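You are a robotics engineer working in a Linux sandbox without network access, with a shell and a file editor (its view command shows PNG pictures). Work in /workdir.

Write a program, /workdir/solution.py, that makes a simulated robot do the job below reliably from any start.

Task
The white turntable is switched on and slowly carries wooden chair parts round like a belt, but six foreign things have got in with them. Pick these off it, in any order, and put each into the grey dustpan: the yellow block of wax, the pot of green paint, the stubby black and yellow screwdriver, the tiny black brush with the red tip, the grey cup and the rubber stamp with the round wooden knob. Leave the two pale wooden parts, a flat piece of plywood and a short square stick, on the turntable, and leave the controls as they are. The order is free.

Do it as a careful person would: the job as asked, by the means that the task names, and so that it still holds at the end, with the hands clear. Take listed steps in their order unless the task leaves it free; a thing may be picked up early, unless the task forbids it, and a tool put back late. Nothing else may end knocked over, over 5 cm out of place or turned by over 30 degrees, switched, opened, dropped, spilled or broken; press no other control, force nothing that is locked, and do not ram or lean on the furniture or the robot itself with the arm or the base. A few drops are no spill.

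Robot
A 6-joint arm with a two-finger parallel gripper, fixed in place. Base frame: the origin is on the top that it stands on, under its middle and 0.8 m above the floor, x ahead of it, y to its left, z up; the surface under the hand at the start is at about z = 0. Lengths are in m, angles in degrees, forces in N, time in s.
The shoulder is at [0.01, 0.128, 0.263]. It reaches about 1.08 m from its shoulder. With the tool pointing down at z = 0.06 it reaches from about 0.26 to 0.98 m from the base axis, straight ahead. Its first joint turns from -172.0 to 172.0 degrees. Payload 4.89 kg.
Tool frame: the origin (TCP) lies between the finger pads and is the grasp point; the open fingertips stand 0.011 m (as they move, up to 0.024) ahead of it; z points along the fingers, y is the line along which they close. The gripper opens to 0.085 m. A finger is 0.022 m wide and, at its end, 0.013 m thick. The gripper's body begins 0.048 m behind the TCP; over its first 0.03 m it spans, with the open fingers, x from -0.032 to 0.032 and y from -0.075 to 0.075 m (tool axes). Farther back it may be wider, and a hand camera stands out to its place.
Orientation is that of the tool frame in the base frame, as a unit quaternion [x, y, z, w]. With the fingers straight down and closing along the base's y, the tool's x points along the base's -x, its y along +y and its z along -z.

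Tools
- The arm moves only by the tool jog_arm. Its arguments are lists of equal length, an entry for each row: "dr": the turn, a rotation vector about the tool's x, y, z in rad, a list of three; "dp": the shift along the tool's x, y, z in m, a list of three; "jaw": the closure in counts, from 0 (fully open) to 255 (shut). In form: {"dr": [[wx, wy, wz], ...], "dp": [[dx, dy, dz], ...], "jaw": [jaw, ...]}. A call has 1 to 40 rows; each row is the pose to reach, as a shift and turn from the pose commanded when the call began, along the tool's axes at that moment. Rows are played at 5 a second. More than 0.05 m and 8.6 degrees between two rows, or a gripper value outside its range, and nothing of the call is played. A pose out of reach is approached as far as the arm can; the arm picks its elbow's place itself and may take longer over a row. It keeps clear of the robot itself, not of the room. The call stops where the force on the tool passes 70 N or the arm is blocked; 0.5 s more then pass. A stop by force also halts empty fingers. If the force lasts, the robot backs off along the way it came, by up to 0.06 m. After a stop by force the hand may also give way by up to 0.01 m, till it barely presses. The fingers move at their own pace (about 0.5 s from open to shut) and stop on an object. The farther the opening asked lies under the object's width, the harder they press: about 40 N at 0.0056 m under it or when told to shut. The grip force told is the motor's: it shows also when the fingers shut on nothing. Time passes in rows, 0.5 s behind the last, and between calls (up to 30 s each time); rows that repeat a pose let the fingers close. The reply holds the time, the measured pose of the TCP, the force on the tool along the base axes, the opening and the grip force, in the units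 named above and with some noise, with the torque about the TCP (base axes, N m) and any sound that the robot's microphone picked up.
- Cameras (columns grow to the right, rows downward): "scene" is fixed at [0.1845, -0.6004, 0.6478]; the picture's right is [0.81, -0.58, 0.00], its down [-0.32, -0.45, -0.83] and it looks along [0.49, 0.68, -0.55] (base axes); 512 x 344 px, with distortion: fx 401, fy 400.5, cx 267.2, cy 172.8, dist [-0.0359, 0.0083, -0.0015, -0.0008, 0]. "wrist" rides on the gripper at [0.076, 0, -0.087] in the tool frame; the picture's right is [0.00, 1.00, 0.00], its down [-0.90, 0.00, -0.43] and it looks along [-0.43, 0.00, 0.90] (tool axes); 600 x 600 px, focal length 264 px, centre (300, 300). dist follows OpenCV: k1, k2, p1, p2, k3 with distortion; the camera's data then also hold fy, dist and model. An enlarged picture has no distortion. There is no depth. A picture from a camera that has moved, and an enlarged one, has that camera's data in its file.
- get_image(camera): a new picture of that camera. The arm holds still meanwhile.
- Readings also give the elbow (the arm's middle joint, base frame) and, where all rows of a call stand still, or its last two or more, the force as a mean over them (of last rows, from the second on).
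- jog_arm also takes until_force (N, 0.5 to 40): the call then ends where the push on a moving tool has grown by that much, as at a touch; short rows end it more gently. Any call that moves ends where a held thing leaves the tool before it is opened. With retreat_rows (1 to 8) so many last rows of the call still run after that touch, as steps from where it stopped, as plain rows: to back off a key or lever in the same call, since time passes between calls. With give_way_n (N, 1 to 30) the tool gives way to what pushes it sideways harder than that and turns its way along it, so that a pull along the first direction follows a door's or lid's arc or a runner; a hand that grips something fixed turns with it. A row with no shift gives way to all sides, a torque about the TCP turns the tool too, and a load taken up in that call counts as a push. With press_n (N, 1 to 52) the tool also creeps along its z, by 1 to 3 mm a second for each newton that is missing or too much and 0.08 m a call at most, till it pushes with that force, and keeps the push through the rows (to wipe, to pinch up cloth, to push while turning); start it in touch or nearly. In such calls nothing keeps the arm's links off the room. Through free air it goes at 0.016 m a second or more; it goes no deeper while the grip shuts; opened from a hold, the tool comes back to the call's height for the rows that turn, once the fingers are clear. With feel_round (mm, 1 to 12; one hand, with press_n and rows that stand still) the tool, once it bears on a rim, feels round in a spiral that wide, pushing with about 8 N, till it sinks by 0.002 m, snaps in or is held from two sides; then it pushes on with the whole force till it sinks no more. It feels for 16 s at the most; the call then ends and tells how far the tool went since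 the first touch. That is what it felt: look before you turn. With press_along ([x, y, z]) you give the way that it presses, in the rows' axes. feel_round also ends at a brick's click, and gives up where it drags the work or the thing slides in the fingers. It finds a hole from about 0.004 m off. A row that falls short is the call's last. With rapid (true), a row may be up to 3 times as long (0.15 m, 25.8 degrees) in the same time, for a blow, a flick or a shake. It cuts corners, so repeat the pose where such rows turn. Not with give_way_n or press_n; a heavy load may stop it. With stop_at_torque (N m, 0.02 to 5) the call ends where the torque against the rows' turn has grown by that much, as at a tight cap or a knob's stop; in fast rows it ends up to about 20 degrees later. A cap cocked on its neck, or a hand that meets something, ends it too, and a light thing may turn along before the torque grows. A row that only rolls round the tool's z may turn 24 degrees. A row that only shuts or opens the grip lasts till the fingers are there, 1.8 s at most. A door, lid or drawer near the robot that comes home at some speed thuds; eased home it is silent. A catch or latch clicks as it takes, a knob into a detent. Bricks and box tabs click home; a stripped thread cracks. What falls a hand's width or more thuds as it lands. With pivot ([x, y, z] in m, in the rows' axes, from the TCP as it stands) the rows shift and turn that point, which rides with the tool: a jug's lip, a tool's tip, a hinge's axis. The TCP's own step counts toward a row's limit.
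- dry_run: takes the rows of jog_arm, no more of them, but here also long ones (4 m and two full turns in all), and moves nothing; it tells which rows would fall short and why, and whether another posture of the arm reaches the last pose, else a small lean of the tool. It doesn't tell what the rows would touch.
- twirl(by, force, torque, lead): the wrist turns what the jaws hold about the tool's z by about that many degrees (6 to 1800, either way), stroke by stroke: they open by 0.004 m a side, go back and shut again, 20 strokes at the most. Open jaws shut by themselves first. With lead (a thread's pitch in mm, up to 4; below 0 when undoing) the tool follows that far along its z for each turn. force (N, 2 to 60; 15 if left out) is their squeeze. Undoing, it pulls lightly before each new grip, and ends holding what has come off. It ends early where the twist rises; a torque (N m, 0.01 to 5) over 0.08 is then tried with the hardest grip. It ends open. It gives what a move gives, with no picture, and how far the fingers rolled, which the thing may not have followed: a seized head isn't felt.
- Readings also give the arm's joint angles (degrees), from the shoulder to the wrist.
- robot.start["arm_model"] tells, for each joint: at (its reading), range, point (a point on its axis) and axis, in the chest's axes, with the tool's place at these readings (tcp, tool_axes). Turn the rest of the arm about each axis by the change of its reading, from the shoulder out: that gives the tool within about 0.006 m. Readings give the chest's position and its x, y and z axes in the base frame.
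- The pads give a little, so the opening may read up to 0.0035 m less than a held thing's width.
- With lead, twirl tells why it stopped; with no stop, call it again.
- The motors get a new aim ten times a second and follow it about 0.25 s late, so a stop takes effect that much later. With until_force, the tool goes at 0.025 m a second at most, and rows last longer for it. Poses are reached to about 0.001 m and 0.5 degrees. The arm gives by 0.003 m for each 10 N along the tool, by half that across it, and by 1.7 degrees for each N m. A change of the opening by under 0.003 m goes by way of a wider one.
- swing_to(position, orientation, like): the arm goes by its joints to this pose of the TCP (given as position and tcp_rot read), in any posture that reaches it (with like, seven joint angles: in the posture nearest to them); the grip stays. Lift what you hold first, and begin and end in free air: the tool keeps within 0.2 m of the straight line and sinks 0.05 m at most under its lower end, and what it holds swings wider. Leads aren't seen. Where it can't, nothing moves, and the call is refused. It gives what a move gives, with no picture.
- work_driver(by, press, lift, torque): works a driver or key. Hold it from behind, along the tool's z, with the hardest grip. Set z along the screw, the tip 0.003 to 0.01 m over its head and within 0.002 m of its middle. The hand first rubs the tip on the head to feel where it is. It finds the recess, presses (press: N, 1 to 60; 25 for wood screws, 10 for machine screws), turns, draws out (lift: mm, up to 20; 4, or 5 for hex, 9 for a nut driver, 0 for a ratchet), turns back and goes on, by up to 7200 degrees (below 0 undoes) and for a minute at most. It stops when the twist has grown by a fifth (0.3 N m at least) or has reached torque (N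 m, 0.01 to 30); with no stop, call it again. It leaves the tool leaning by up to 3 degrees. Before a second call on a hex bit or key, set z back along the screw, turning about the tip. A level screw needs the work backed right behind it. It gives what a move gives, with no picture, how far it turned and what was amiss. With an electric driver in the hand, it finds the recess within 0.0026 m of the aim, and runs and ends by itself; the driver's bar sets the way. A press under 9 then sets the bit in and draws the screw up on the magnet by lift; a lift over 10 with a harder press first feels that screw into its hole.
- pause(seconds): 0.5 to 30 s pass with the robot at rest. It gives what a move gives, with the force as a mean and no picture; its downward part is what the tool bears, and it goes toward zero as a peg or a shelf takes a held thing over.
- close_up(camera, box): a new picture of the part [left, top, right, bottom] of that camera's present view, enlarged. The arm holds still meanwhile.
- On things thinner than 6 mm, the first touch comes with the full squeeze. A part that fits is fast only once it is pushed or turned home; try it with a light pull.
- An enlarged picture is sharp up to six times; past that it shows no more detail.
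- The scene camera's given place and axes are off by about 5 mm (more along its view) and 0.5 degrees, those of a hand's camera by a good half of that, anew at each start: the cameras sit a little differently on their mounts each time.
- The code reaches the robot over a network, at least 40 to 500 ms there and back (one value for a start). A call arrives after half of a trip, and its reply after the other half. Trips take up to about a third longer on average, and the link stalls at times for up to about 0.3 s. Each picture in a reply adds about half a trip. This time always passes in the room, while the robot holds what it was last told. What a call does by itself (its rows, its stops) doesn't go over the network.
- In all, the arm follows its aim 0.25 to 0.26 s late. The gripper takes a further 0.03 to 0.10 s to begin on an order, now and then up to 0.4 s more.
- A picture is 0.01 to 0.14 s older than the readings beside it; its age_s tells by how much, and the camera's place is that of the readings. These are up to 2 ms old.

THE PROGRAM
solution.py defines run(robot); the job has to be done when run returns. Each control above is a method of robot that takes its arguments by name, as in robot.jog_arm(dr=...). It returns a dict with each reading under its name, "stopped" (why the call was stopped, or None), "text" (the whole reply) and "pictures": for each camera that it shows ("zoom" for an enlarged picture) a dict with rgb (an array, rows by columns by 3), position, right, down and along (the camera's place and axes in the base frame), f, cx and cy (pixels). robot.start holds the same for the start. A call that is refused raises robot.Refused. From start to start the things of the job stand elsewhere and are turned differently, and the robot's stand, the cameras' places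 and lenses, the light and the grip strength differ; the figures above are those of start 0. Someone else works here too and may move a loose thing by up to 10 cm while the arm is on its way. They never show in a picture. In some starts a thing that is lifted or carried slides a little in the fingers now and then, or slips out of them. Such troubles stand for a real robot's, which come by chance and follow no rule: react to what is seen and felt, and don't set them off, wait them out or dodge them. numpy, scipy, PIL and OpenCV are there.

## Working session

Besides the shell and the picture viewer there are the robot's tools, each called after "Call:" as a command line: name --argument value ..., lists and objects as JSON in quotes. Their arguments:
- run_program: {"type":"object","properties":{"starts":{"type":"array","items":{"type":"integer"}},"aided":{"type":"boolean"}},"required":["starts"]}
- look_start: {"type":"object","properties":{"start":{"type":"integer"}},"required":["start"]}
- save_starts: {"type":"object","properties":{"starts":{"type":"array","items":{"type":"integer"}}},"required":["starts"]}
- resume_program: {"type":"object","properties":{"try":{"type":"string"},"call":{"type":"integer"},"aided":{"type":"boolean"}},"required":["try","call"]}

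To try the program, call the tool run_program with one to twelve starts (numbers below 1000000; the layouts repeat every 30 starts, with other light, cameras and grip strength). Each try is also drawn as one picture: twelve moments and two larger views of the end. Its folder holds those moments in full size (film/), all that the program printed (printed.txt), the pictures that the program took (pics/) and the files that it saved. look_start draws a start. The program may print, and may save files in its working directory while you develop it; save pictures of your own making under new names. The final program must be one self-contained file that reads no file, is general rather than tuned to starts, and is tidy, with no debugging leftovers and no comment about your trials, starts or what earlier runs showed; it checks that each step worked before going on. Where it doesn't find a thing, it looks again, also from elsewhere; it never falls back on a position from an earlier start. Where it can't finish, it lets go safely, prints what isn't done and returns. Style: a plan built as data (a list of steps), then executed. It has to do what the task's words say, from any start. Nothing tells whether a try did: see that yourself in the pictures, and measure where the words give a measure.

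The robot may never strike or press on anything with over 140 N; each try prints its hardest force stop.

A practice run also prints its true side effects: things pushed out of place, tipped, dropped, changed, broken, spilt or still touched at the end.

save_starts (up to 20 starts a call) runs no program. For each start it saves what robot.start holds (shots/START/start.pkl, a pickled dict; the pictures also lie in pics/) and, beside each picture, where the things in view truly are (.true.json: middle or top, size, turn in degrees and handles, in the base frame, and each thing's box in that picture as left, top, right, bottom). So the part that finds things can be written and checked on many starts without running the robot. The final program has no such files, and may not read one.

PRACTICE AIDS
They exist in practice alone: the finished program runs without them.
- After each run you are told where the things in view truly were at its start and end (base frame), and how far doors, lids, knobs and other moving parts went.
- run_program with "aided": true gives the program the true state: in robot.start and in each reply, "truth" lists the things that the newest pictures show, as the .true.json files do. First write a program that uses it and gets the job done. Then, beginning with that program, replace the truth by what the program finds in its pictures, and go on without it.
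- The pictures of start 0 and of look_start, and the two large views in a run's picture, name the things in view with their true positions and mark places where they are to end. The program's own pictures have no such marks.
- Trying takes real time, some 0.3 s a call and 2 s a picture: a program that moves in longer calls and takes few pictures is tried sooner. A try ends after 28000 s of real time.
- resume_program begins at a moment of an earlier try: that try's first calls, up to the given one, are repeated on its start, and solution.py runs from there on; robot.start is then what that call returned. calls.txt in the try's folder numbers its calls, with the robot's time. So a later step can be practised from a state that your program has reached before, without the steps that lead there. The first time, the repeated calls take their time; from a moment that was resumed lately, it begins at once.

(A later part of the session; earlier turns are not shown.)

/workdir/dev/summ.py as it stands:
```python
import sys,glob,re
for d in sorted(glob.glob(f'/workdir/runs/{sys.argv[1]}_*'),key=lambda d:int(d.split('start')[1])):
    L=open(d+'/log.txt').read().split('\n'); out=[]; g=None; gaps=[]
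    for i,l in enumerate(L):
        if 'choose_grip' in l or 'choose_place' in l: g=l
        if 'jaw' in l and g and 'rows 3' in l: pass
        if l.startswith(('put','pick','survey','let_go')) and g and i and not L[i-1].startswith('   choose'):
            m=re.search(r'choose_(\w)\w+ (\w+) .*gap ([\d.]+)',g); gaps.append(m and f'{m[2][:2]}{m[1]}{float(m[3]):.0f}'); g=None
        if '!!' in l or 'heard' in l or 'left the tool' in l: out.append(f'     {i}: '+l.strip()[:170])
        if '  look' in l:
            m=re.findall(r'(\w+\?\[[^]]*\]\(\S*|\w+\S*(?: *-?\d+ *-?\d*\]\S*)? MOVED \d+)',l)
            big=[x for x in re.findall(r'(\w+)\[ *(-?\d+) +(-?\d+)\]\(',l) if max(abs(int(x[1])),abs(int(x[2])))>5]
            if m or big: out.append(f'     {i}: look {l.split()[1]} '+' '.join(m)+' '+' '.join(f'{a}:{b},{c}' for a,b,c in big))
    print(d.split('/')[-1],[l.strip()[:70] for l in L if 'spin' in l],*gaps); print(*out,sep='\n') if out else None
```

Call:
run_program --starts '[248,2,206,208,247,200,226]' --aided true

```text
start 248: the program ran to its end; ended at 307 s after 112 calls; force stops 0; side effects: none; picture: runs/024_start248/film.png
truly, at the start (base frame, m): beeswax block middle [0.779, -0.089, 0.091], turned -152.0 degrees; dustpan middle [0.529, -0.066, 0.044], turned 43.0 degrees; pot of green paint middle [0.855, -0.137, 0.103], turned -152.0 degrees; stubby screwdriver middle [0.935, -0.095, 0.096], turned -152.0 degrees; stubby brush middle [0.938, -0.005, 0.082], turned -152.0 degrees; paint mixing cup middle [0.862, 0.043, 0.103], turned -152.0 degrees; rubber stamp middle [0.787, 0.019, 0.119], turned -81.0 degrees; teach arm upper link middle [0.498, 0.227, 0.127], turned to -0.0 degrees (shut 0.0, open 60.0);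 teach arm swivel middle [0.498, 0.262, 0.085], turned to -0.0 degrees (shut 0.0, open -45.0); teach arm fore link middle [0.51, 0.203, 0.09], turned to 0.0 degrees (shut 0.0, open 100.0); yellow signal wire middle [0.55, 0.255, 0.068]; green signal wire middle [0.548, 0.262, 0.063]; grey signal wire middle [0.555, 0.254, 0.064]; sleeved lead middle [0.535, 0.28, 0.053]; white potentiometer lead middle [0.525, 0.284, 0.045]; red potentiometer lead middle [0.537, 0.267, 0.037]
truly, at the end (base frame, m): beeswax block middle [0.616, -0.034, 0.024], turned -136.0 degrees; dustpan middle [0.524, -0.065, 0.041], turned 43.0 degrees; pot of green paint middle [0.48, -0.008, 0.036], turned -153.0 degrees; stubby screwdriver middle [0.556, 0.041, 0.03], turned 136.0 degrees; stubby brush middle [0.51, 0.04, 0.015], turned -92.0 degrees; paint mixing cup middle [0.543, -0.064, 0.035], turned -147.0 degrees; rubber stamp middle [0.595, -0.118, 0.052], turned -125.0 degrees; lid of the green paint middle [0.48, -0.008, 0.057], turned -153.0 degrees; grey elbow wire middle [0.503, 0.212, 0.146]; red elbow wire middle [0.501, 0.216, 0.147]; green elbow wire middle [0.5, 0.217, 0.142]; teach arm upper link middle [0.498, 0.227, 0.127], turned to -0.0 degrees (shut 0.0, open 60.0); teach arm fore link middle [0.51, 0.203, 0.09], turned to 0.0 degrees (shut 0.0, open 100.0); red wrist wire middle [0.492, 0.201, 0.048]; teach arm hand middle [0.495, 0.21, 0.038], turned to 0.0 degrees (shut 0.0, open 110.0); teach arm swivel middle [0.498, 0.262, 0.085], turned to -0.0 degrees (shut 0.0, open -45.0)
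truly, parts that move: teach arm upper link turns from 0 (shut) to 60 (open) degrees: -0 at the start, -0 to -0 on the way, -0 at the end; teach arm swivel turns from 0 (shut) to -45 (open) degrees: -0 at the start, -0 to -0 on the way, -0 at the end; teach arm fore link turns from 0 (shut) to 100 (open) degrees: 0 at the start, 0 to 0 on the way, 0 at the end; turntable plate turns from 0 (shut) to 90 (open) degrees: -17.2 at the start, -17.9 to -16.7 on the way, -17.2 at the end; teach arm hand turns from 0 (shut) to 110 (open) degrees: 0 at the start, 0 to 0 on the way, 0 at the end; turntable knob turns from -135 (shut) to 135 (open) degrees: 25 at the start, 25 to 25 on the way, 25 at the end; yellow play button slides from 0 (shut) to 1 (open) mm: -0 at the start, -0 to -0 on the way, -0 at the end
find_turntable: the turntable was not found

start 2: the program ran to its end; ended at 310 s after 106 calls; force stops 0; side effects: none; picture: runs/024_start2/film.png
truly, at the start (base frame, m): beeswax block middle [0.736, -0.057, 0.091], turned -129.0 degrees; dustpan middle [0.386, -0.103, 0.041], turned 27.0 degrees; pot of green paint middle [0.82, -0.102, 0.103], turned -152.0 degrees; stubby screwdriver middle [0.899, -0.06, 0.096], turned -152.0 degrees; stubby brush middle [0.903, 0.03, 0.082], turned -152.0 degrees; paint mixing cup middle [0.866, 0.076, 0.103], turned -111.0 degrees; rubber stamp middle [0.756, 0.056, 0.119], turned -78.0 degrees; teach arm upper link middle [0.463, 0.262, 0.127], turned to -0.0 degrees (shut 0.0, open 60.0); teach arm fore link middle [0.475, 0.238, 0.09], turned to 0.0 degrees (shut 0.0, open 100.0); teach arm swivel middle [0.463, 0.297, 0.085], turned to -0.0 degrees (shut 0.0, open -45.0); yellow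 signal wire middle [0.514, 0.291, 0.068]; grey signal wire middle [0.519, 0.289, 0.064]; green signal wire middle [0.513, 0.297, 0.063]; teach arm hand middle [0.46, 0.246, 0.038], turned to 0.0 degrees (shut 0.0, open 110.0); sleeved lead middle [0.5, 0.316, 0.053]; white potentiometer lead middle [0.489, 0.32, 0.045]
truly, at the end (base frame, m): beeswax block middle [0.5, -0.112, 0.024], turned -63.0 degrees; dustpan middle [0.387, -0.105, 0.041], turned 27.0 degrees; pot of green paint middle [0.371, -0.03, 0.036], turned 178.0 degrees; stubby screwdriver middle [0.456, -0.014, 0.03], turned 115.0 degrees; stubby brush middle [0.465, -0.162, 0.015], turned -106.0 degrees; paint mixing cup middle [0.401, -0.106, 0.035], turned -147.0 degrees; rubber stamp middle [0.42, -0.191, 0.051], turned -143.0 degrees; lid of the green paint middle [0.37, -0.03, 0.057], turned 178.0 degrees; teach arm upper link middle [0.463, 0.262, 0.127], turned to -0.0 degrees (shut 0.0, open 60.0); teach arm fore link middle [0.475, 0.238, 0.09], turned to 0.0 degrees (shut 0.0, open 100.0); red wrist wire middle [0.457, 0.236, 0.048]; teach arm hand middle [0.46, 0.246, 0.038], turned to 0.0 degrees (shut 0.0, open 110.0); teach arm swivel middle [0.463, 0.297, 0.085], turned to -0.0 degrees (shut 0.0, open -45.0)
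truly, parts that move: teach arm upper link turns from 0 (shut) to 60 (open) degrees: -0 at the start, -0 to -0 on the way, -0 at the end; teach arm fore link turns from 0 (shut) to 100 (open) degrees: 0 at the start, 0 to 0 on the way, 0 at the end; teach arm swivel turns from 0 (shut) to -45 (open) degrees: -0 at the start, -0 to -0 on the way, -0 at the end; teach arm hand turns from 0 (shut) to 110 (open) degrees: 0 at the start, 0 to 0 on the way, 0 at the end; turntable plate turns from 0 (shut) to 90 (open) degrees: -17.2 at the start, -17.3 to -16.3 on the way, -16.3 at the end; turntable knob turns from -135 (shut) to 135 (open) degrees: 25 at the start, 25 to 25 on the way, 25 at the end; yellow play button slides from 0 (shut) to 1 (open) mm: -0 at the start, -0 to -0 on the way, -0 at the end; power switch turns from 0 (shut) to 28 (open) degrees: 28 at the start, 28 to 28 on the way, 28 at the end
put: the stamp slipped out of the fingers

start 206: the program ran to its end; ended at 284 s after 106 calls; force stops 0; side effects: none; picture: runs/024_start206/film.png
truly, at the start (base frame, m): beeswax block middle [0.779, -0.089, 0.091], turned -152.0 degrees; dustpan middle [0.564, -0.071, 0.041], turned 68.0 degrees; pot of green paint middle [0.855, -0.137, 0.103], turned -152.0 degrees; stubby screwdriver middle [0.935, -0.095, 0.096], turned -152.0 degrees; stubby brush middle [0.938, -0.005, 0.082], turned -152.0 degrees; paint mixing cup middle [0.839, 0.017, 0.103], turned 112.0 degrees; rubber stamp middle [0.756, -0.012, 0.119], turned 15.0 degrees; red elbow wire middle [0.501, 0.216, 0.147]; teach arm upper link middle [0.498, 0.227, 0.127], turned to -0.0 degrees (shut 0.0, open 60.0); teach arm fore link middle [0.51, 0.203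, 0.09], turned to 0.0 degrees (shut 0.0, open 100.0); teach arm swivel middle [0.498, 0.262, 0.085], turned to -0.0 degrees (shut 0.0, open -45.0); teach arm hand middle [0.495, 0.21, 0.038], turned to 0.0 degrees (shut 0.0, open 110.0); yellow signal wire middle [0.55, 0.255, 0.068]; grey signal wire middle [0.555, 0.254, 0.064]; green signal wire middle [0.548, 0.262, 0.063]; sleeved lead middle [0.535, 0.28, 0.053]
truly, at the end (base frame, m): beeswax block middle [0.627, -0.005, 0.024], turned -112.0 degrees; dustpan middle [0.558, -0.069, 0.041], turned 68.0 degrees; pot of green paint middle [0.493, -0.036, 0.036], turned -159.0 degrees; stubby screwdriver middle [0.54, 0.042, 0.03], turned 159.0 degrees; stubby brush middle [0.499, 0.02, 0.015], turned -67.0 degrees; paint mixing cup middle [0.573, -0.06, 0.035], turned 96.0 degrees; rubber stamp middle [0.637, -0.087, 0.052], turned 41.0 degrees; lid of the green paint middle [0.493, -0.036, 0.057], turned -159.0 degrees; grey elbow wire middle [0.503, 0.212, 0.146]; red elbow wire middle [0.501, 0.216, 0.147]; green elbow wire middle [0.5, 0.217, 0.142]; teach arm upper link middle [0.498, 0.227, 0.127], turned to -0.0 degrees (shut 0.0, open 60.0); teach arm fore link middle [0.51, 0.203, 0.09], turned to 0.0 degrees (shut 0.0, open 100.0); red wrist wire middle [0.492, 0.201, 0.048]; teach arm hand middle [0.495, 0.21, 0.038], turned to 0.0 degrees (shut 0.0, open 110.0); teach arm swivel middle [0.498, 0.262, 0.085], turned to -0.0 degrees (shut 0.0, open -45.0)
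truly, parts that move: teach arm upper link turns from 0 (shut) to 60 (open) degrees: -0 at the start, -0 to -0 on the way, -0 at the end; teach arm fore link turns from 0 (shut) to 100 (open) degrees: 0 at the start, 0 to 0 on the way, 0 at the end; teach arm swivel turns from 0 (shut) to -45 (open) degrees: -0 at the start, -0 to -0 on the way, -0 at the end; teach arm hand turns from 0 (shut) to 110 (open) degrees: 0 at the start, 0 to 0 on the way, 0 at the end; turntable plate turns from 0 (shut) to 90 (open) degrees: -17.2 at the start, -17.3 to -16.1 on the way, -16.1 at the end; turntable knob turns from -135 (shut) to 135 (open) degrees: 25 at the start, 25 to 25 on the way, 25 at the end

start 208: the program ran to its end; ended at 319 s after 113 calls; force stops 0; side effects: none; picture: runs/024_start208/film.png
truly, at the start (base frame, m): beeswax block middle [0.776, -0.076, 0.091], turned -60.0 degrees; dustpan middle [0.457, -0.174, 0.041], turned 77.0 degrees; pot of green paint middle [0.855, -0.137, 0.103], turned -152.0 degrees; stubby screwdriver middle [0.935, -0.095, 0.096], turned -152.0 degrees; paint mixing cup middle [0.862, 0.043, 0.103], turned -152.0 degrees; rubber stamp middle [0.788, 0.016, 0.119], turned 31.0 degrees; lid of the green paint middle [0.855, -0.137, 0.124], turned -152.0 degrees; plywood offcut middle [0.848, -0.053, 0.085], turned -152.0 degrees; turntable plate middle [0.859, -0.047, 0.072], turned to -17.2 degrees (shut 0.0, open 90.0); spare chair leg middle [0.889, -0.051, 0.085], turned -152.0 degrees
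truly, at the end (base frame, m): beeswax block middle [0.531, -0.105, 0.024], turned -103.0 degrees; dustpan middle [0.457, -0.172, 0.041], turned 76.0 degrees; pot of green paint middle [0.392, -0.143, 0.036], turned 173.0 degrees; stubby screwdriver middle [0.412, -0.061, 0.03], turned 159.0 degrees; stubby brush middle [0.479, -0.106, 0.015], turned 107.0 degrees; paint mixing cup middle [0.466, -0.164, 0.035], turned -179.0 degrees; rubber stamp middle [0.535, -0.178, 0.051], turned 49.0 degrees; lid of the green paint middle [0.392, -0.143, 0.057], turned 173.0 degrees; teach arm upper link middle [0.498, 0.227, 0.127], turned to -0.0 degrees (shut 0.0, open 60.0); teach arm fore link middle [0.51, 0.203, 0.09], turned to 0.0 degrees (shut 0.0, open 100.0); red wrist wire middle [0.492, 0.201, 0.048]; teach arm hand middle [0.495, 0.21, 0.038], turned to 0.0 degrees (shut 0.0, open 110.0)
truly, parts that move: turntable plate turns from 0 (shut) to 90 (open) degrees: -17.2 at the start, -17.3 to -16.6 on the way, -17.3 at the end; teach arm fore link turns from 0 (shut) to 100 (open) degrees: 0 at the start, 0 to 0 on the way, 0 at the end; teach arm upper link turns from 0 (shut) to 60 (open) degrees: -0 at the start, -0 to -0 on the way, -0 at the end; teach arm swivel turns from 0 (shut) to -45 (open) degrees: -0 at the start, -0 to -0 on the way, -0 at the end; teach arm hand turns from 0 (shut) to 110 (open) degrees: 0 at the start, 0 to 0 on the way, 0 at the end; turntable knob turns from -135 (shut) to 135 (open) degrees: 25 at the start, 25 to 25 on the way, 25 at the end; yellow play button slides from 0 (shut) to 1 (open) mm: -0 at the start, -0 to -0 on the way, -0 at the end
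pick: the screwdriver slipped out of the fingers

start 247: the program ran to its end; ended at 296 s after 102 calls; force stops 0; side effects: none; picture: runs/024_start247/film.png
truly, at the start (base frame, m): beeswax block middle [0.814, -0.125, 0.091], turned -152.0 degrees; dustpan middle [0.581, -0.096, 0.041], turned 119.0 degrees; pot of green paint middle [0.891, -0.173, 0.103], turned -152.0 degrees; stubby screwdriver middle [0.97, -0.131, 0.096], turned -152.0 degrees; stubby brush middle [0.957, -0.017, 0.082], turned 29.0 degrees; paint mixing cup middle [0.897, 0.007, 0.103], turned -152.0 degrees; rubber stamp middle [0.818, -0.035, 0.119], turned -152.0 degrees; red elbow wire middle [0.537, 0.18, 0.147]; green elbow wire middle [0.535, 0.182, 0.142]; teach arm upper link middle [0.533, 0.192, 0.127], turned to -0.0 degrees (shut 0.0, open 60.0); teach arm fore link middle [0.545, 0.168, 0.09], turned to 0.0 degrees (shut 0.0, open 100.0); teach arm swivel middle [0.534, 0.227, 0.085], turned to -0.0 degrees (shut 0.0, open -45.0); teach arm hand middle [0.53, 0.175, 0.038], turned to 0.0 degrees (shut 0.0, open 110.0); yellow signal wire middle [0.585, 0.22, 0.068]; grey signal wire middle [0.59, 0.218, 0.064]; green signal wire middle [0.584, 0.227, 0.063]
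truly, at the end (base frame, m): beeswax block middle [0.583, 0.014, 0.024], turned -164.0 degrees; dustpan middle [0.579, -0.098, 0.041], turned 120.0 degrees; pot of green paint middle [0.51, -0.126, 0.036], turned 124.0 degrees; stubby screwdriver middle [0.479, -0.037, 0.03], turned -158.0 degrees; stubby brush middle [0.468, -0.079, 0.015], turned 165.0 degrees; paint mixing cup middle [0.57, -0.09, 0.035], turned -141.0 degrees; rubber stamp middle [0.638, -0.045, 0.052], turned 152.0 degrees; lid of the green paint middle [0.51, -0.126, 0.057], turned 124.0 degrees; grey elbow wire middle [0.538, 0.176, 0.146]; red elbow wire middle [0.537, 0.18, 0.147]; green elbow wire middle [0.535, 0.182, 0.142]; teach arm upper link middle [0.533, 0.192, 0.127], turned to -0.0 degrees (shut 0.0, open 60.0); teach arm fore link middle [0.545, 0.168, 0.09], turned to 0.0 degrees (shut 0.0, open 100.0); red wrist wire middle [0.527, 0.165, 0.048]; teach arm swivel middle [0.534, 0.227, 0.085], turned to -0.0 degrees (shut 0.0, open -45.0); teach arm hand middle [0.53, 0.175, 0.038], turned to 0.0 degrees (shut 0.0, open 110.0)
truly, parts that move: teach arm upper link turns from 0 (shut) to 60 (open) degrees: -0 at the start, -0 to -0 on the way, -0 at the end; teach arm fore link turns from 0 (shut) to 100 (open) degrees: 0 at the start, 0 to 0 on the way, 0 at the end; teach arm swivel turns from 0 (shut) to -45 (open) degrees: -0 at the start, -0 to -0 on the way, -0 at the end; teach arm hand turns from 0 (shut) to 110 (open) degrees: 0 at the start, 0 to 0 on the way, 0 at the end; turntable plate turns from 0 (shut) to 90 (open) degrees: -17.2 at the start, -17.3 to -17 on the way, -17.3 at the end; turntable knob turns from -135 (shut) to 135 (open) degrees: 25 at the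 start, 25 to 25 on the way, 25 at the end; yellow play button slides from 0 (shut) to 1 (open) mm: -0 at the start, -0 to -0 on the way, -0 at the end

start 200: the program ran to its end; ended at 277 s after 102 calls; force stops 0; side effects: none; picture: runs/024_start200/film.png
truly, at the start (base frame, m): beeswax block middle [0.744, -0.054, 0.091], turned -152.0 degrees; dustpan middle [0.529, -0.045, 0.041], turned -59.0 degrees; pot of green paint middle [0.82, -0.102, 0.103], turned -152.0 degrees; stubby screwdriver middle [0.899, -0.06, 0.096], turned -152.0 degrees; paint mixing cup middle [0.856, 0.092, 0.103], turned 27.0 degrees; rubber stamp middle [0.771, 0.028, 0.119], turned -148.0 degrees; teach arm upper link middle [0.463, 0.262, 0.127], turned to -0.0 degrees (shut 0.0, open 60.0); teach arm swivel middle [0.463, 0.297, 0.085], turned to -0.0 degrees (shut 0.0, open -45.0); teach arm fore link middle [0.475, 0.238, 0.09], turned to 0.0 degrees (shut 0.0, open 100.0); yellow signal wire middle [0.514, 0.291, 0.068]; green signal wire middle [0.513, 0.297, 0.063]; sleeved lead middle [0.5, 0.315, 0.053]; grey signal wire middle [0.52, 0.289, 0.064]; white potentiometer lead middle [0.489, 0.319, 0.045]; black potentiometer lead middle [0.505, 0.304, 0.035]; teach arm hand middle [0.46, 0.246, 0.038], turned to 0.0 degrees (shut 0.0, open 110.0)
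truly, at the end (base frame, m): beeswax block middle [0.608, -0.098, 0.024], turned 120.0 degrees; dustpan middle [0.525, -0.047, 0.041], turned -60.0 degrees; pot of green paint middle [0.467, -0.09, 0.036], turned -146.0 degrees; stubby screwdriver middle [0.525, -0.16, 0.03], turned -148.0 degrees; stubby brush middle [0.482, -0.148, 0.015], turned -104.0 degrees; paint mixing cup middle [0.54, -0.054, 0.035], turned 51.0 degrees; rubber stamp middle [0.598, -0.018, 0.052], turned 154.0 degrees; lid of the green paint middle [0.467, -0.09, 0.057], turned -146.0 degrees; plywood offcut middle [0.813, -0.018, 0.085], turned -151.0 degrees; turntable plate middle [0.823, -0.012, 0.072], turned to -16.3 degrees (shut 0.0, open 90.0); teach arm fore link middle [0.475, 0.238, 0.09], turned to 0.0 degrees (shut 0.0, open 100.0); teach arm upper link middle [0.463, 0.262, 0.127], turned to -0.0 degrees (shut 0.0, open 60.0); spare chair leg middle [0.854, -0.015, 0.085], turned -151.0 degrees; red wrist wire middle [0.457, 0.236, 0.048]
truly, parts that move: teach arm upper link turns from 0 (shut) to 60 (open) degrees: -0 at the start, -0 to -0 on the way, -0 at the end; teach arm swivel turns from 0 (shut) to -45 (open) degrees: -0 at the start, -0 to -0 on the way, -0 at the end; teach arm fore link turns from 0 (shut) to 100 (open) degrees: 0 at the start, 0 to 0 on the way, 0 at the end; teach arm hand turns from 0 (shut) to 110 (open) degrees: 0 at the start, 0 to 0 on the way, 0 at the end; turntable plate turns from 0 (shut) to 90 (open) degrees: -17.3 at the start, -17.3 to -16.3 on the way, -16.3 at the end; turntable knob turns from -135 (shut) to 135 (open) degrees: 25 at the start, 25 to 25 on the way, 25 at the end; yellow play button slides from 0 (shut)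 to 1 (open) mm: -0 at the start, -0 to -0 on the way, -0 at the end

start 226: the program ran to its end; ended at 315 s after 114 calls; force stops 0; side effects: none; picture: runs/024_start226/film.png
truly, at the start (base frame, m): beeswax block middle [0.779, -0.089, 0.091], turned -152.0 degrees; dustpan middle [0.548, -0.121, 0.041], turned 176.0 degrees; pot of green paint middle [0.855, -0.137, 0.103], turned -152.0 degrees; stubby screwdriver middle [0.935, -0.096, 0.096], turned -152.0 degrees; stubby brush middle [0.945, 0.01, 0.082], turned -66.0 degrees; paint mixing cup middle [0.872, 0.034, 0.103], turned 107.0 degrees; rubber stamp middle [0.752, -0.025, 0.119], turned -66.0 degrees; red elbow wire middle [0.501, 0.216, 0.147]; green elbow wire middle [0.5, 0.217, 0.142]; teach arm upper link middle [0.498, 0.227, 0.127], turned to -0.0 degrees (shut 0.0, open 60.0); teach arm fore link middle [0.51, 0.203, 0.09], turned to 0.0 degrees (shut 0.0, open 100.0); teach arm swivel middle [0.498, 0.262, 0.085], turned to -0.0 degrees (shut 0.0, open -45.0); yellow signal wire middle [0.55, 0.255, 0.068]; red wrist wire middle [0.492, 0.2, 0.048]; grey signal wire middle [0.555, 0.254, 0.064]; green signal wire middle [0.548, 0.262, 0.063]
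truly, at the end (base frame, m): beeswax block middle [0.465, -0.078, 0.024], turned 176.0 degrees; dustpan middle [0.548, -0.121, 0.041], turned 176.0 degrees; pot of green paint middle [0.536, -0.195, 0.036], turned -165.0 degrees; stubby screwdriver middle [0.441, -0.181, 0.03], turned -110.0 degrees; stubby brush middle [0.474, -0.206, 0.015], turned -4.0 degrees; paint mixing cup middle [0.536, -0.113, 0.035], turned 73.0 degrees; rubber stamp middle [0.541, -0.035, 0.052], turned -3.0 degrees; lid of the green paint middle [0.536, -0.195, 0.057], turned -165.0 degrees; teach arm upper link middle [0.498, 0.227, 0.127], turned to -0.0 degrees (shut 0.0, open 60.0); teach arm fore link middle [0.51, 0.203, 0.09], turned to 0.0 degrees (shut 0.0, open 100.0); red wrist wire middle [0.492, 0.2, 0.048]; teach arm hand middle [0.495, 0.21, 0.038], turned to 0.0 degrees (shut 0.0, open 110.0); teach arm swivel middle [0.498, 0.262, 0.085], turned to -0.0 degrees (shut 0.0, open -45.0)
truly, parts that move: teach arm upper link turns from 0 (shut) to 60 (open) degrees: -0 at the start, -0 to -0 on the way, -0 at the end; teach arm fore link turns from 0 (shut) to 100 (open) degrees: 0 at the start, 0 to 0 on the way, 0 at the end; teach arm swivel turns from 0 (shut) to -45 (open) degrees: -0 at the start, -0 to -0 on the way, -0 at the end; turntable plate turns from 0 (shut) to 90 (open) degrees: -17.2 at the start, -17.3 to -17.2 on the way, -17.3 at the end; teach arm hand turns from 0 (shut) to 110 (open) degrees: 0 at the start, 0 to 0 on the way, 0 at the end; turntable knob turns from -135 (shut) to 135 (open) degrees: 25 at the start, 25 to 25 on the way, 25 at the end; yellow play button slides from 0 (shut) to 1 (open) mm: -0 at the start, -0 to -0 on the way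, -0 at the end
pick: the brush slipped out of the fingers
```

```bash
cd /workdir && ls && ls src dev && wc -l src/*.py && python3 dev/summ.py 024 | head -120
```

```text
dev
pics
runs
shots
solution.py
src
start0
dev:
a.png
b.png
base.py
build.sh
collect1.py
drops.py
ed.py
false0.pkl
false1.pkl
look.py
m0.png
m1.png
m2.png
montage.py
overlay.py
scores.pkl
seed.py
spy.py
summ.py
summ2.py
t_berth.py
t_false.py
t_pads.py
t_pads2.py
t_plan.py
t_reach.py
t_scene.py
t_scores.py
t_tint.py
t_tint2.py
t_tint3.py
t_touch.py
t_wrist.py
util.py

src:
00_head.py
10_shapes.py
20_vision.py
30_planning.py
40_arm.py
50_job.py
  113 src/00_head.py
  163 src/10_shapes.py
  225 src/20_vision.py
  235 src/30_planning.py
   93 src/40_arm.py
  404 src/50_job.py
 1233 total
024_start2 ['spin 0.0 hub [ 0.821 -0.012  0.08 ] wall -45.0 -0.18 shift [ 2.65 -2.2'] stg9 stp9 cug9 cup9 pog9 pop9 scg9 scp9 wag9 wap9 brg7 brp8
     6: look 0 dustpan?[-2  1](0.83) 
     35: call 23 t 74.1 rows 39 jaw 183 [0.439, -0.1752, 0.1255] 0.024 0.0 stopped in row 24: the held thing left the tool; the commanded pose is
     36: !! put Trouble('the stamp slipped out of the fingers')
     44: look 7 stamp[ 1 -3](0.56) MOVED 25 
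     104: look 15  wax:-28,12
     112: look 16  wax:-28,12
     116: look 17 wax[3 0](0.86) MOVED 32 
024_start200 ['spin 0.0 hub [ 0.821 -0.014  0.08 ] wall -46.0 -0.192 shift [ 0.55  2.'] stg9 stp9 cug9 cup9 pog9 pop9 scg9 scp9 wag9 wap9 brg7 brp5
     146: look 21  screwdriver:-2,-6
024_start206 ['spin 0.0 hub [ 0.856 -0.047  0.08 ] wall -45.0 -0.186 shift [ 2.1 -3.9'] stg9 stp9 cug9 cup9 pog9 pop9 scg9 scp9 wag9 wap9 brg7 brp6
     23: look 4  plywood:6,0
     44: look 7 cup[-1 -1](0.71) MOVED 48 
024_start208 ['spin 0.0 hub [ 0.855 -0.048  0.08 ] wall -44.0 -0.158 shift [3.35 1.4 '] stg9 stp9 cug9 cup9 pog9 pop9 scg9 scg9 scp9 wag9 wap9 brg7 brp8
     6: look 0 dustpan?[ 0 -2](0.84) 
     91: call 61 t 178.1 rows 5 jaw 186 [0.9445, -0.0837, 0.1587] 0.0233 0.1 stopped in row 5: the held thing left the tool; the commanded pose is
     92: !! pick Trouble('the screwdriver slipped out of the fingers')
     97: look 14 screwdriver[ 0 -1](0.74) MOVED 8 
     123: look 18 cup[-3  2](0.67) MOVED 10 stamp:8,-7
024_start226 ['spin 0.0 hub [ 0.857 -0.048  0.08 ] wall -48.0 -0.194 shift [-1.   -0.'] stg9 stp9 cug9 cup9 pog9 pop9 scg9 scp9 wag9 wap9 brg7 brg7 brp9
     6: look 0 dustpan?[ 1 -2](0.89) 
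     23: look 4  plywood:7,-1
     124: look 18  stamp:6,2
     135: !! pick Trouble('the brush slipped out of the fingers')
     137: call 91 t 247.6 rows 3 jaw 255 [0.9452, 0.0079, 0.1431] 0.0 31.2 stopped in row 2: the held thing left the tool; the commanded pose is
024_start247 ['spin 0.0 hub [ 0.891 -0.083  0.08 ] wall -45.0 -0.186 shift [-1.55  1.'] stg9 stp9 cug9 cup9 pog9 pop9 scg9 scp9 wag9 wap6 brg7 brp5
     6: look 0 dustpan?[-4 -4](0.83) 
     32: look 5  cup:-7,0
     146: look 21  cup:-1,6
     151: look 23 cup[ 0 -3](0.80) MOVED 9 dustpan:1,6
024_start248 ['spin 0.0 hub [ 0.858 -0.046  0.08 ] wall -45.0 -0.188 shift [ 2.65 -0.'] stg9 stp9 cug9 cup9 pog9 pop9 scg9 scp9 wag9 wap8 brg7 brp6
     5: !! find_turntable Trouble('the turntable was not found')
```

```bash
cd /workdir && cat src/00_head.py src/10_shapes.py
```

```text
"""Clear six foreign things off the turntable into the dustpan.

Things are found by matching simple shape models against the colours and edges in the pictures.
Grips and places are chosen by checking a model of the hand against everything that was found.
"""
import copy
import itertools
import time
from dataclasses import dataclass, replace

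import cv2
import numpy as np
from scipy.ndimage import map_coordinates
from scipy.spatial.transform import Rotation

FOREIGN = ("stamp", "cup", "pot", "screwdriver", "wax", "brush")
WOODEN = ("plywood", "stick")
ROUNDS, TRIES_EACH = 12, 5

PLATE_Z, PLATE_RADIUS, PLATE_THICKNESS, BOARD_Z, PAN_FLOOR_Z = 0.080, 0.138, 0.016, 0.009, 0.013
TURNTABLE_TIERS = ((0.018, 0.126), (0.057, 0.117), (PLATE_Z, PLATE_RADIUS))  # up to this height, this radius
PAN_BACK, PAN_COMB, PAN_LIP, PAN_FRONT, PAN_SIDE, PAN_RIM = -43, -31, 127, 171, 119, 57  # mm, in its own axes
PAN_MIDDLE, UP = np.array([0.055, 0.0, 0.0]), np.array([0.0, 0.0, 1.0])

# Middle and spread of log(red / green), log(blue / green) and log(brightness), against the plate's.
COLOURS = {
    "plate": ((0.00, 0.00, -0.05), (0.030, 0.035, 0.35)),
    "white": ((0.00, -0.10, 0.15), (0.030, 0.050, 0.40)),
    "pan": ((-0.02, -0.08, -0.60), (0.035, 0.040, 0.42)),
    "cup": ((-0.01, -0.03, -0.15), (0.030, 0.050, 0.40)),
    "inside": ((-0.03, -0.07, -0.70), (0.030, 0.035, 0.70)),
    "black": ((0.01, -0.08, -1.35), (0.080, 0.130, 0.42)),
    "steel": ((0.00, -0.05, -0.30), (0.050, 0.100, 0.50)),
    "wax": ((0.26, -0.85, -0.35), (0.055, 0.150, 0.40)),
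    "yellow": ((0.12, -0.80, -0.15), (0.055, 0.200, 0.40)),
    "stamp": ((0.30, -0.52, -0.45), (0.060, 0.090, 0.40)),
    "rubber": ((0.79, -0.18, -0.68), (0.100, 0.060, 0.40)),
    "pale": ((0.13, -0.27, -0.05), (0.035, 0.060, 0.30)),
    "green": ((-0.72, -0.58, -0.75), (0.250, 0.170, 0.50)),
    "red": ((0.68, 0.08, -0.50), (0.180, 0.080, 0.45)),
    "pink": ((0.30, -0.02, -0.35), (0.120, 0.080, 0.40)),
}
COLOUR_NAMES = list(COLOURS)


class Trouble(Exception):
    """A step did not work."""


# ---------------------------------------------------------------- geometry

def unit(vectors):
    return vectors / np.maximum(np.linalg.norm(vectors, axis=-1, keepdims=True), 1e-12)


def turn(vector):
    """The rotation matrix of a rotation vector, or of each of several."""
    return Rotation.from_rotvec(vector).as_matrix()


def turn_vector(axes):
    return Rotation.from_matrix(axes).as_rotvec()


def level(angle):
    """The horizontal unit vector with this heading."""
    return np.stack([np.cos(angle), np.sin(angle), np.zeros_like(angle)], -1)


def heading(vector):
    return np.arctan2(vector[..., 1], vector[..., 0])


def wrap(angle):
    return (angle + np.pi) % (2 * np.pi) - np.pi


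def corners(ranges):
    """The corners of a box, or all points of a grid, from the values along each axis."""
    return np.array(list(itertools.product(*ranges)))


@dataclass
class Pose:
    """A frame: its origin, and its axes as the columns of a matrix."""
    at: np.ndarray
    axes: np.ndarray

    def outward(self, points):
        return points @ self.axes.T + self.at

    def inward(self, points):
        return (points - self.at) @ self.axes

    def __mul__(self, other):
        return Pose(self.outward(other.at), self.axes @ other.axes)

    def inverse(self):
        return Pose(-self.at @ self.axes, self.axes.T)

    def shifted(self, by):
        return Pose(self.at + by, self.axes)

    def at_height(self, z):
        return Pose(np.array([*self.at[:2], z]), self.axes)


def turning(pivot, angle):
    """The motion that turns about the upright line through a point."""
    axes = turn(UP * angle)
    return Pose(pivot - axes @ pivot, axes)


# ---------------------------------------------------------------- shapes

def ring(count, power=2.0, lobes=0.0):
    """A closed unit outline: a circle, a rounded square (high power) or a rounded triangle (lobes)."""
    angle = np.linspace(0, 2 * np.pi, count + 1)[:, None]
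    ray = np.c_[np.cos(angle), np.sin(angle)]
    return ray / np.linalg.norm(ray, power, axis=1, keepdims=True) * (1 - lobes * np.sin(3 * angle))


def loft(outline, levels, step=7.0, lying=False):
    """A skin over an outline. Each level is (height, half x, half y, colour up to the next), in mm."""
    rows, colours = [], []
    for low, high in zip(levels, levels[1:]):
        a, b = np.array(low[:3], float), np.array(high[:3], float)
        parts = int(np.ceil(np.abs(b - a).max() / step))
        rows += [a + (b - a) * k / parts for k in range(parts)]
        colours += [low[3]] * parts
    rows.append(np.array(levels[-1][:3], float))
    grid = np.array([np.c_[outline * row[1:], np.full(len(outline), row[0])] for row in rows])
    return (grid[..., [2, 0, 1]] if lying else grid), colours, True


def lathe(count, levels, lobes=0.0, **options):
    """A round skin. Each level is (height, radius, colour up to the next), in mm."""
    return loft(ring(count, lobes=lobes), [(z, r, r, colour) for z, r, colour in levels], **options)


def block(half_x, half_y, bottom, top, colour, bevel=0.4, under=None, **options):
    """A box with bevelled edges, in mm. Its underside may have a colour of its own."""
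    flat = (half_x - bevel, half_y - bevel)
    sizes = [(bottom, *flat), (bottom + bevel, half_x, half_y), (top - bevel, half_x, half_y), (top, *flat), (top, 0, 0)]
    return loft(ring(24, 20), [(bottom, 0, 0, under or colour)] + [(*size, colour) for size in sizes], **options)


def sheet(corners, colour, step=12.0):
    """A flat piece whose corners, in mm, run anticlockwise when its face is seen."""
    a, b, c, d = np.array(corners, float)
    u = np.linspace(0, 1, int(np.linalg.norm(b - a) / step) + 2)[None, :, None]
    v = np.linspace(0, 1, int(np.linalg.norm(d - a) / step) + 2)[:, None, None]
    return (a + u * (b - a)) * (1 - v) + (d + u * (c - d)) * v, [colour] * (len(v) - 1), False


class Shape:
    """A thing's surface as small coloured faces with the edges between them, in m.

    mark: a spot and its colour, to search by. good, least_sight: the score and the share in sight that a find needs.
    rests: the ways it can lie, as turns about x and y. step, turns: how finely it is searched for.
    """

    def __init__(self, skins, mark, good, least_sight=0.7, rests=((0, 0),), step=0.005, turns=24, round=False):
        faces, edges, count = [], [], 0
        for grid, colours, closed in skins:
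            faces.append(self._faces(np.float32(grid / 1000), colours))
            edges.append(self._edges(np.float32(grid / 1000), closed, count))
            count += len(faces[-1][0])
        self.points, self.areas, self.colours = map(np.concatenate, zip(*faces))
        self.edge_points, self.edge_vectors, self.edge_faces = map(np.concatenate, zip(*edges))
        normals = unit(self.areas)
        one, other = self.edge_faces.T
        self.creases = ((one == other) | (self.colours[one] != self.colours[other])
                        | (np.sum(normals[one] * normals[other], 1) < 0.5))
        self.mark, self.mark_colour = np.array(mark[0]) / 1000, COLOUR_NAMES.index(mark[1])
        self.rests = [Rotation.from_euler("xy", rest, degrees=True).as_matrix() for rest in rests]
        self.good, self.least_sight, self.step, self.turns, self.round = good, least_sight, step, turns, round
        self.cloud = np.vstack([self.edge_points + share * self.edge_vectors for share in (-0.5, -0.25, 0, 0.25, 0.5)])
        self.radius = np.linalg.norm(self.edge_points, axis=1).max()
        self.few_faces = np.random.default_rng(0).permutation(len(self.points))[:150]

    def sure(self, sighting):
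        """Whether a sighting in a new place can be trusted; one of a thing on its side has to be better."""
        tumbled = abs(sighting.pose.axes[2, 2]) < 0.9
        return sighting.score >= self.good + 0.12 * tumbled and sighting.sight > self.least_sight

    @staticmethod
    def _faces(grid, colours):
        a, b, c, d = grid[:-1, :-1], grid[:-1, 1:], grid[1:, 1:], grid[1:, :-1]
        numbers = np.repeat([COLOUR_NAMES.index(name) for name in colours], a.shape[1])
        return ((a + b + c + d) / 4).reshape(-1, 3), np.cross(c - a, d - b).reshape(-1, 3) / 2, numbers

    @staticmethod
    def _edges(grid, closed, first):
        rows, columns = grid.shape[0] - 1, grid.shape[1] - 1
        face = first + np.arange(rows * columns).reshape(rows, columns)
        tall = np.pad(face, ((1, 1), (0, 0)), "edge")
        wide = np.pad(face, ((0, 0), (1, 1)), "wrap" if closed else "edge")
        start = np.vstack([grid[:, :-1].reshape(-1, 3), grid[:-1].reshape(-1, 3)])
        end = np.vstack([grid[:, 1:].reshape(-1, 3), grid[1:].reshape(-1, 3)])
        sides = np.vstack([np.c_[tall[:-1].ravel(), tall[1:].ravel()],
                           np.c_[wide[:, :-1].ravel(), wide[:, 1:].ravel()]])
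        real = np.linalg.norm(end - start, axis=1) > 1e-5
        return ((start + end) / 2)[real], (end - start)[real], sides[real]


SHAPES = {
    "wax": Shape([block(35, 22.5, -11, 11, "wax", bevel=2, step=9)],
                 mark=((0, 0, 0), "wax"), good=0.6, rests=((0, 0), (90, 0), (0, 90))),
    "pot": Shape([lathe(24, [(-25, 0, "white"), (-25, 23, "white"), (-21, 24, "green"), (3, 24, "white"),
                             (13, 24, "black"), (13, 26, "black"), (25, 25.5, "black"), (25, 9, "green"),
                             (25, 0, None)])],
                 mark=((0, 0, 0), "green"), good=0.44, rests=((0, 0), (87, 0), (180, 0)), round=True),
    "screwdriver": Shape([lathe(18, [(-47.5, 0, "yellow"), (-46, 12, "yellow"), (-42, 15.5, "black"),
                                     (-28, 16, "black"), (-16, 14.5, "black"), (-7, 11.5, None)],
                                lobes=0.14, lying=True),
                          lathe(12, [(-7, 12, "yellow"), (1, 13.5, "yellow"), (4, 11, "yellow"), (5, 3, "steel"),
                                     (34, 3, "black"), (47.5, 2, None)], lying=True)],
                         mark=((-2, 0, 0), "yellow"), good=0.48, turns=36),
    "brush": Shape([lathe(8, [(-29, 2.2, "pink"), (-19, 2.3, "black"), (16, 2.3, "red"), (21, 3, "red"),
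                              (29, 0.5, None)], step=2.5, lying=True)],
                   mark=((21, 0, 0), "red"), good=0.53, least_sight=0.6, step=0.002, turns=90),
    "cup": Shape([lathe(24, [(-23, 0, "cup"), (-23, 22, "cup"), (23, 30, "inside"), (23, 28, "inside"),
                             (-20, 20.5, "black"), (-20, 0, None)])],
                 mark=((0, 0, 0), "inside"), good=0.6, rests=((0, 0), (80, 0), (180, 0)), round=True),
    "stamp": Shape([block(31, 16, -37, -20, "stamp", bevel=2, under="rubber", step=9),
                    lathe(16, [(-20, 9.5, "stamp"), (-5, 8.5, "stamp"), (3, 11, "stamp"), (13, 15.5, "stamp"),
                               (22, 17, "stamp"), (30, 15, "stamp"), (36, 9.5, "stamp"), (39, 0, None)])],
                   mark=((0, 0, 22), "stamp"), good=0.46, rests=((0, 0), (89, 0), (0, 107), (0, 120))),
    "plywood": Shape([block(25, 11, -5, 5, "pale", step=6)], mark=((0, 0, 0), "pale"), good=0.65, step=0.004),
    "stick": Shape([block(30.5, 5, -5, 5, "pale", step=6)], mark=((0, 0, 0), "pale"), good=0.65, step=0.004),
    "turntable": Shape([lathe(72, [(-16, 138, "plate"), (0, 138, "plate"), (0, 0, None)], step=20)],
                       mark=((0, 0, 0), "plate"), good=0.45, step=0.012, round=True),
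    "dustpan": Shape([
        sheet([(PAN_BACK, -PAN_SIDE, 3), (PAN_LIP, -PAN_SIDE, 3),
               (PAN_LIP, PAN_SIDE, 3), (PAN_BACK, PAN_SIDE, 3)], "pan"),
        sheet([(PAN_LIP, -PAN_SIDE, 3), (PAN_FRONT, -PAN_SIDE, 0),
               (PAN_FRONT, PAN_SIDE, 0), (PAN_LIP, PAN_SIDE, 3)], "black"),
        sheet([(PAN_BACK, -PAN_SIDE, 3), (PAN_BACK, PAN_SIDE, 3),
               (PAN_BACK, PAN_SIDE, PAN_RIM), (PAN_BACK, -PAN_SIDE, PAN_RIM)], "pan"),
        sheet([(PAN_BACK, PAN_SIDE, 3), (PAN_FRONT, PAN_SIDE, 3),
               (PAN_FRONT, PAN_SIDE, 5), (PAN_BACK, PAN_SIDE, PAN_RIM)], "pan"),
        sheet([(PAN_FRONT, -PAN_SIDE, 3), (PAN_BACK, -PAN_SIDE, 3),
               (PAN_BACK, -PAN_SIDE, PAN_RIM), (PAN_FRONT, -PAN_SIDE, 5)], "pan"),
        sheet([(-168, -11, PAN_RIM), (PAN_BACK, -11, PAN_RIM), (PAN_BACK, 11, PAN_RIM), (-168, 11, PAN_RIM)], "pan"),
    ], mark=((149, 0, 0), "black"), good=0.58, least_sight=0.4, step=0.016, turns=48),
}

PAN_WALLS = [np.array(wall) / 1000 for wall in (
    [(x, y, z) for x, z in ((PAN_BACK, 0), (PAN_BACK, PAN_RIM), (PAN_COMB, PAN_RIM)) for y in (-PAN_SIDE, PAN_SIDE)],
    *([(PAN_BACK, y, 0), (PAN_BACK, y, PAN_RIM), (PAN_FRONT, y, 5), (PAN_FRONT, y, 0)] for y in (-PAN_SIDE, PAN_SIDE)))]


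@dataclass
class Handling:
    """How a thing is taken and where it goes, in mm."""
    holds: tuple        # spots to grip, the best first
    roll: float         # how many degrees the line between the fingers may be off level
    depth: float        # how far the fingertips go down from its top, at most
    skim: float         # how far they stay above its foot, at least
    squeeze: float      # how far under its width the fingers are told to close; little for what can crack
    berth: tuple        # its usual place in the dustpan: toward the lip, and toward the side of the turntable
    skew: float = 0     # by how many degrees the closing fingers can turn it into line
    stray: float = 260  # how far it may roll if it falls


HANDLING = {
    "stamp": Handling(((0, 0, 22), (0, 0, -6), (0, 0, -28)), roll=18, depth=32, skim=4, squeeze=10, berth=(5, 95)),
    "cup": Handling(((0, 0, 0),), roll=6, depth=23, skim=4, squeeze=4.5, berth=(5, 5)),
    "pot": Handling(((0, 0, 0),), roll=6, depth=26, skim=4, squeeze=8, berth=(3, -75)),
    "screwdriver": Handling(((-25, 0, 0), (-32, 0, 0), (-18, 0, 0)),
                            roll=18, depth=34, skim=2, squeeze=11, berth=(100, -65), skew=45),
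    "wax": Handling(((0, 0, 0), (10, 0, 0), (-10, 0, 0)), roll=9, depth=30, skim=4, squeeze=8, berth=(100, 60)),
    "brush": Handling(tuple((x, 0, 0) for x in (0, -8, 8, -16, 16, -24)),
                      roll=6, depth=30, skim=0, squeeze=8, berth=(55, 0), skew=45, stray=170),
}
```

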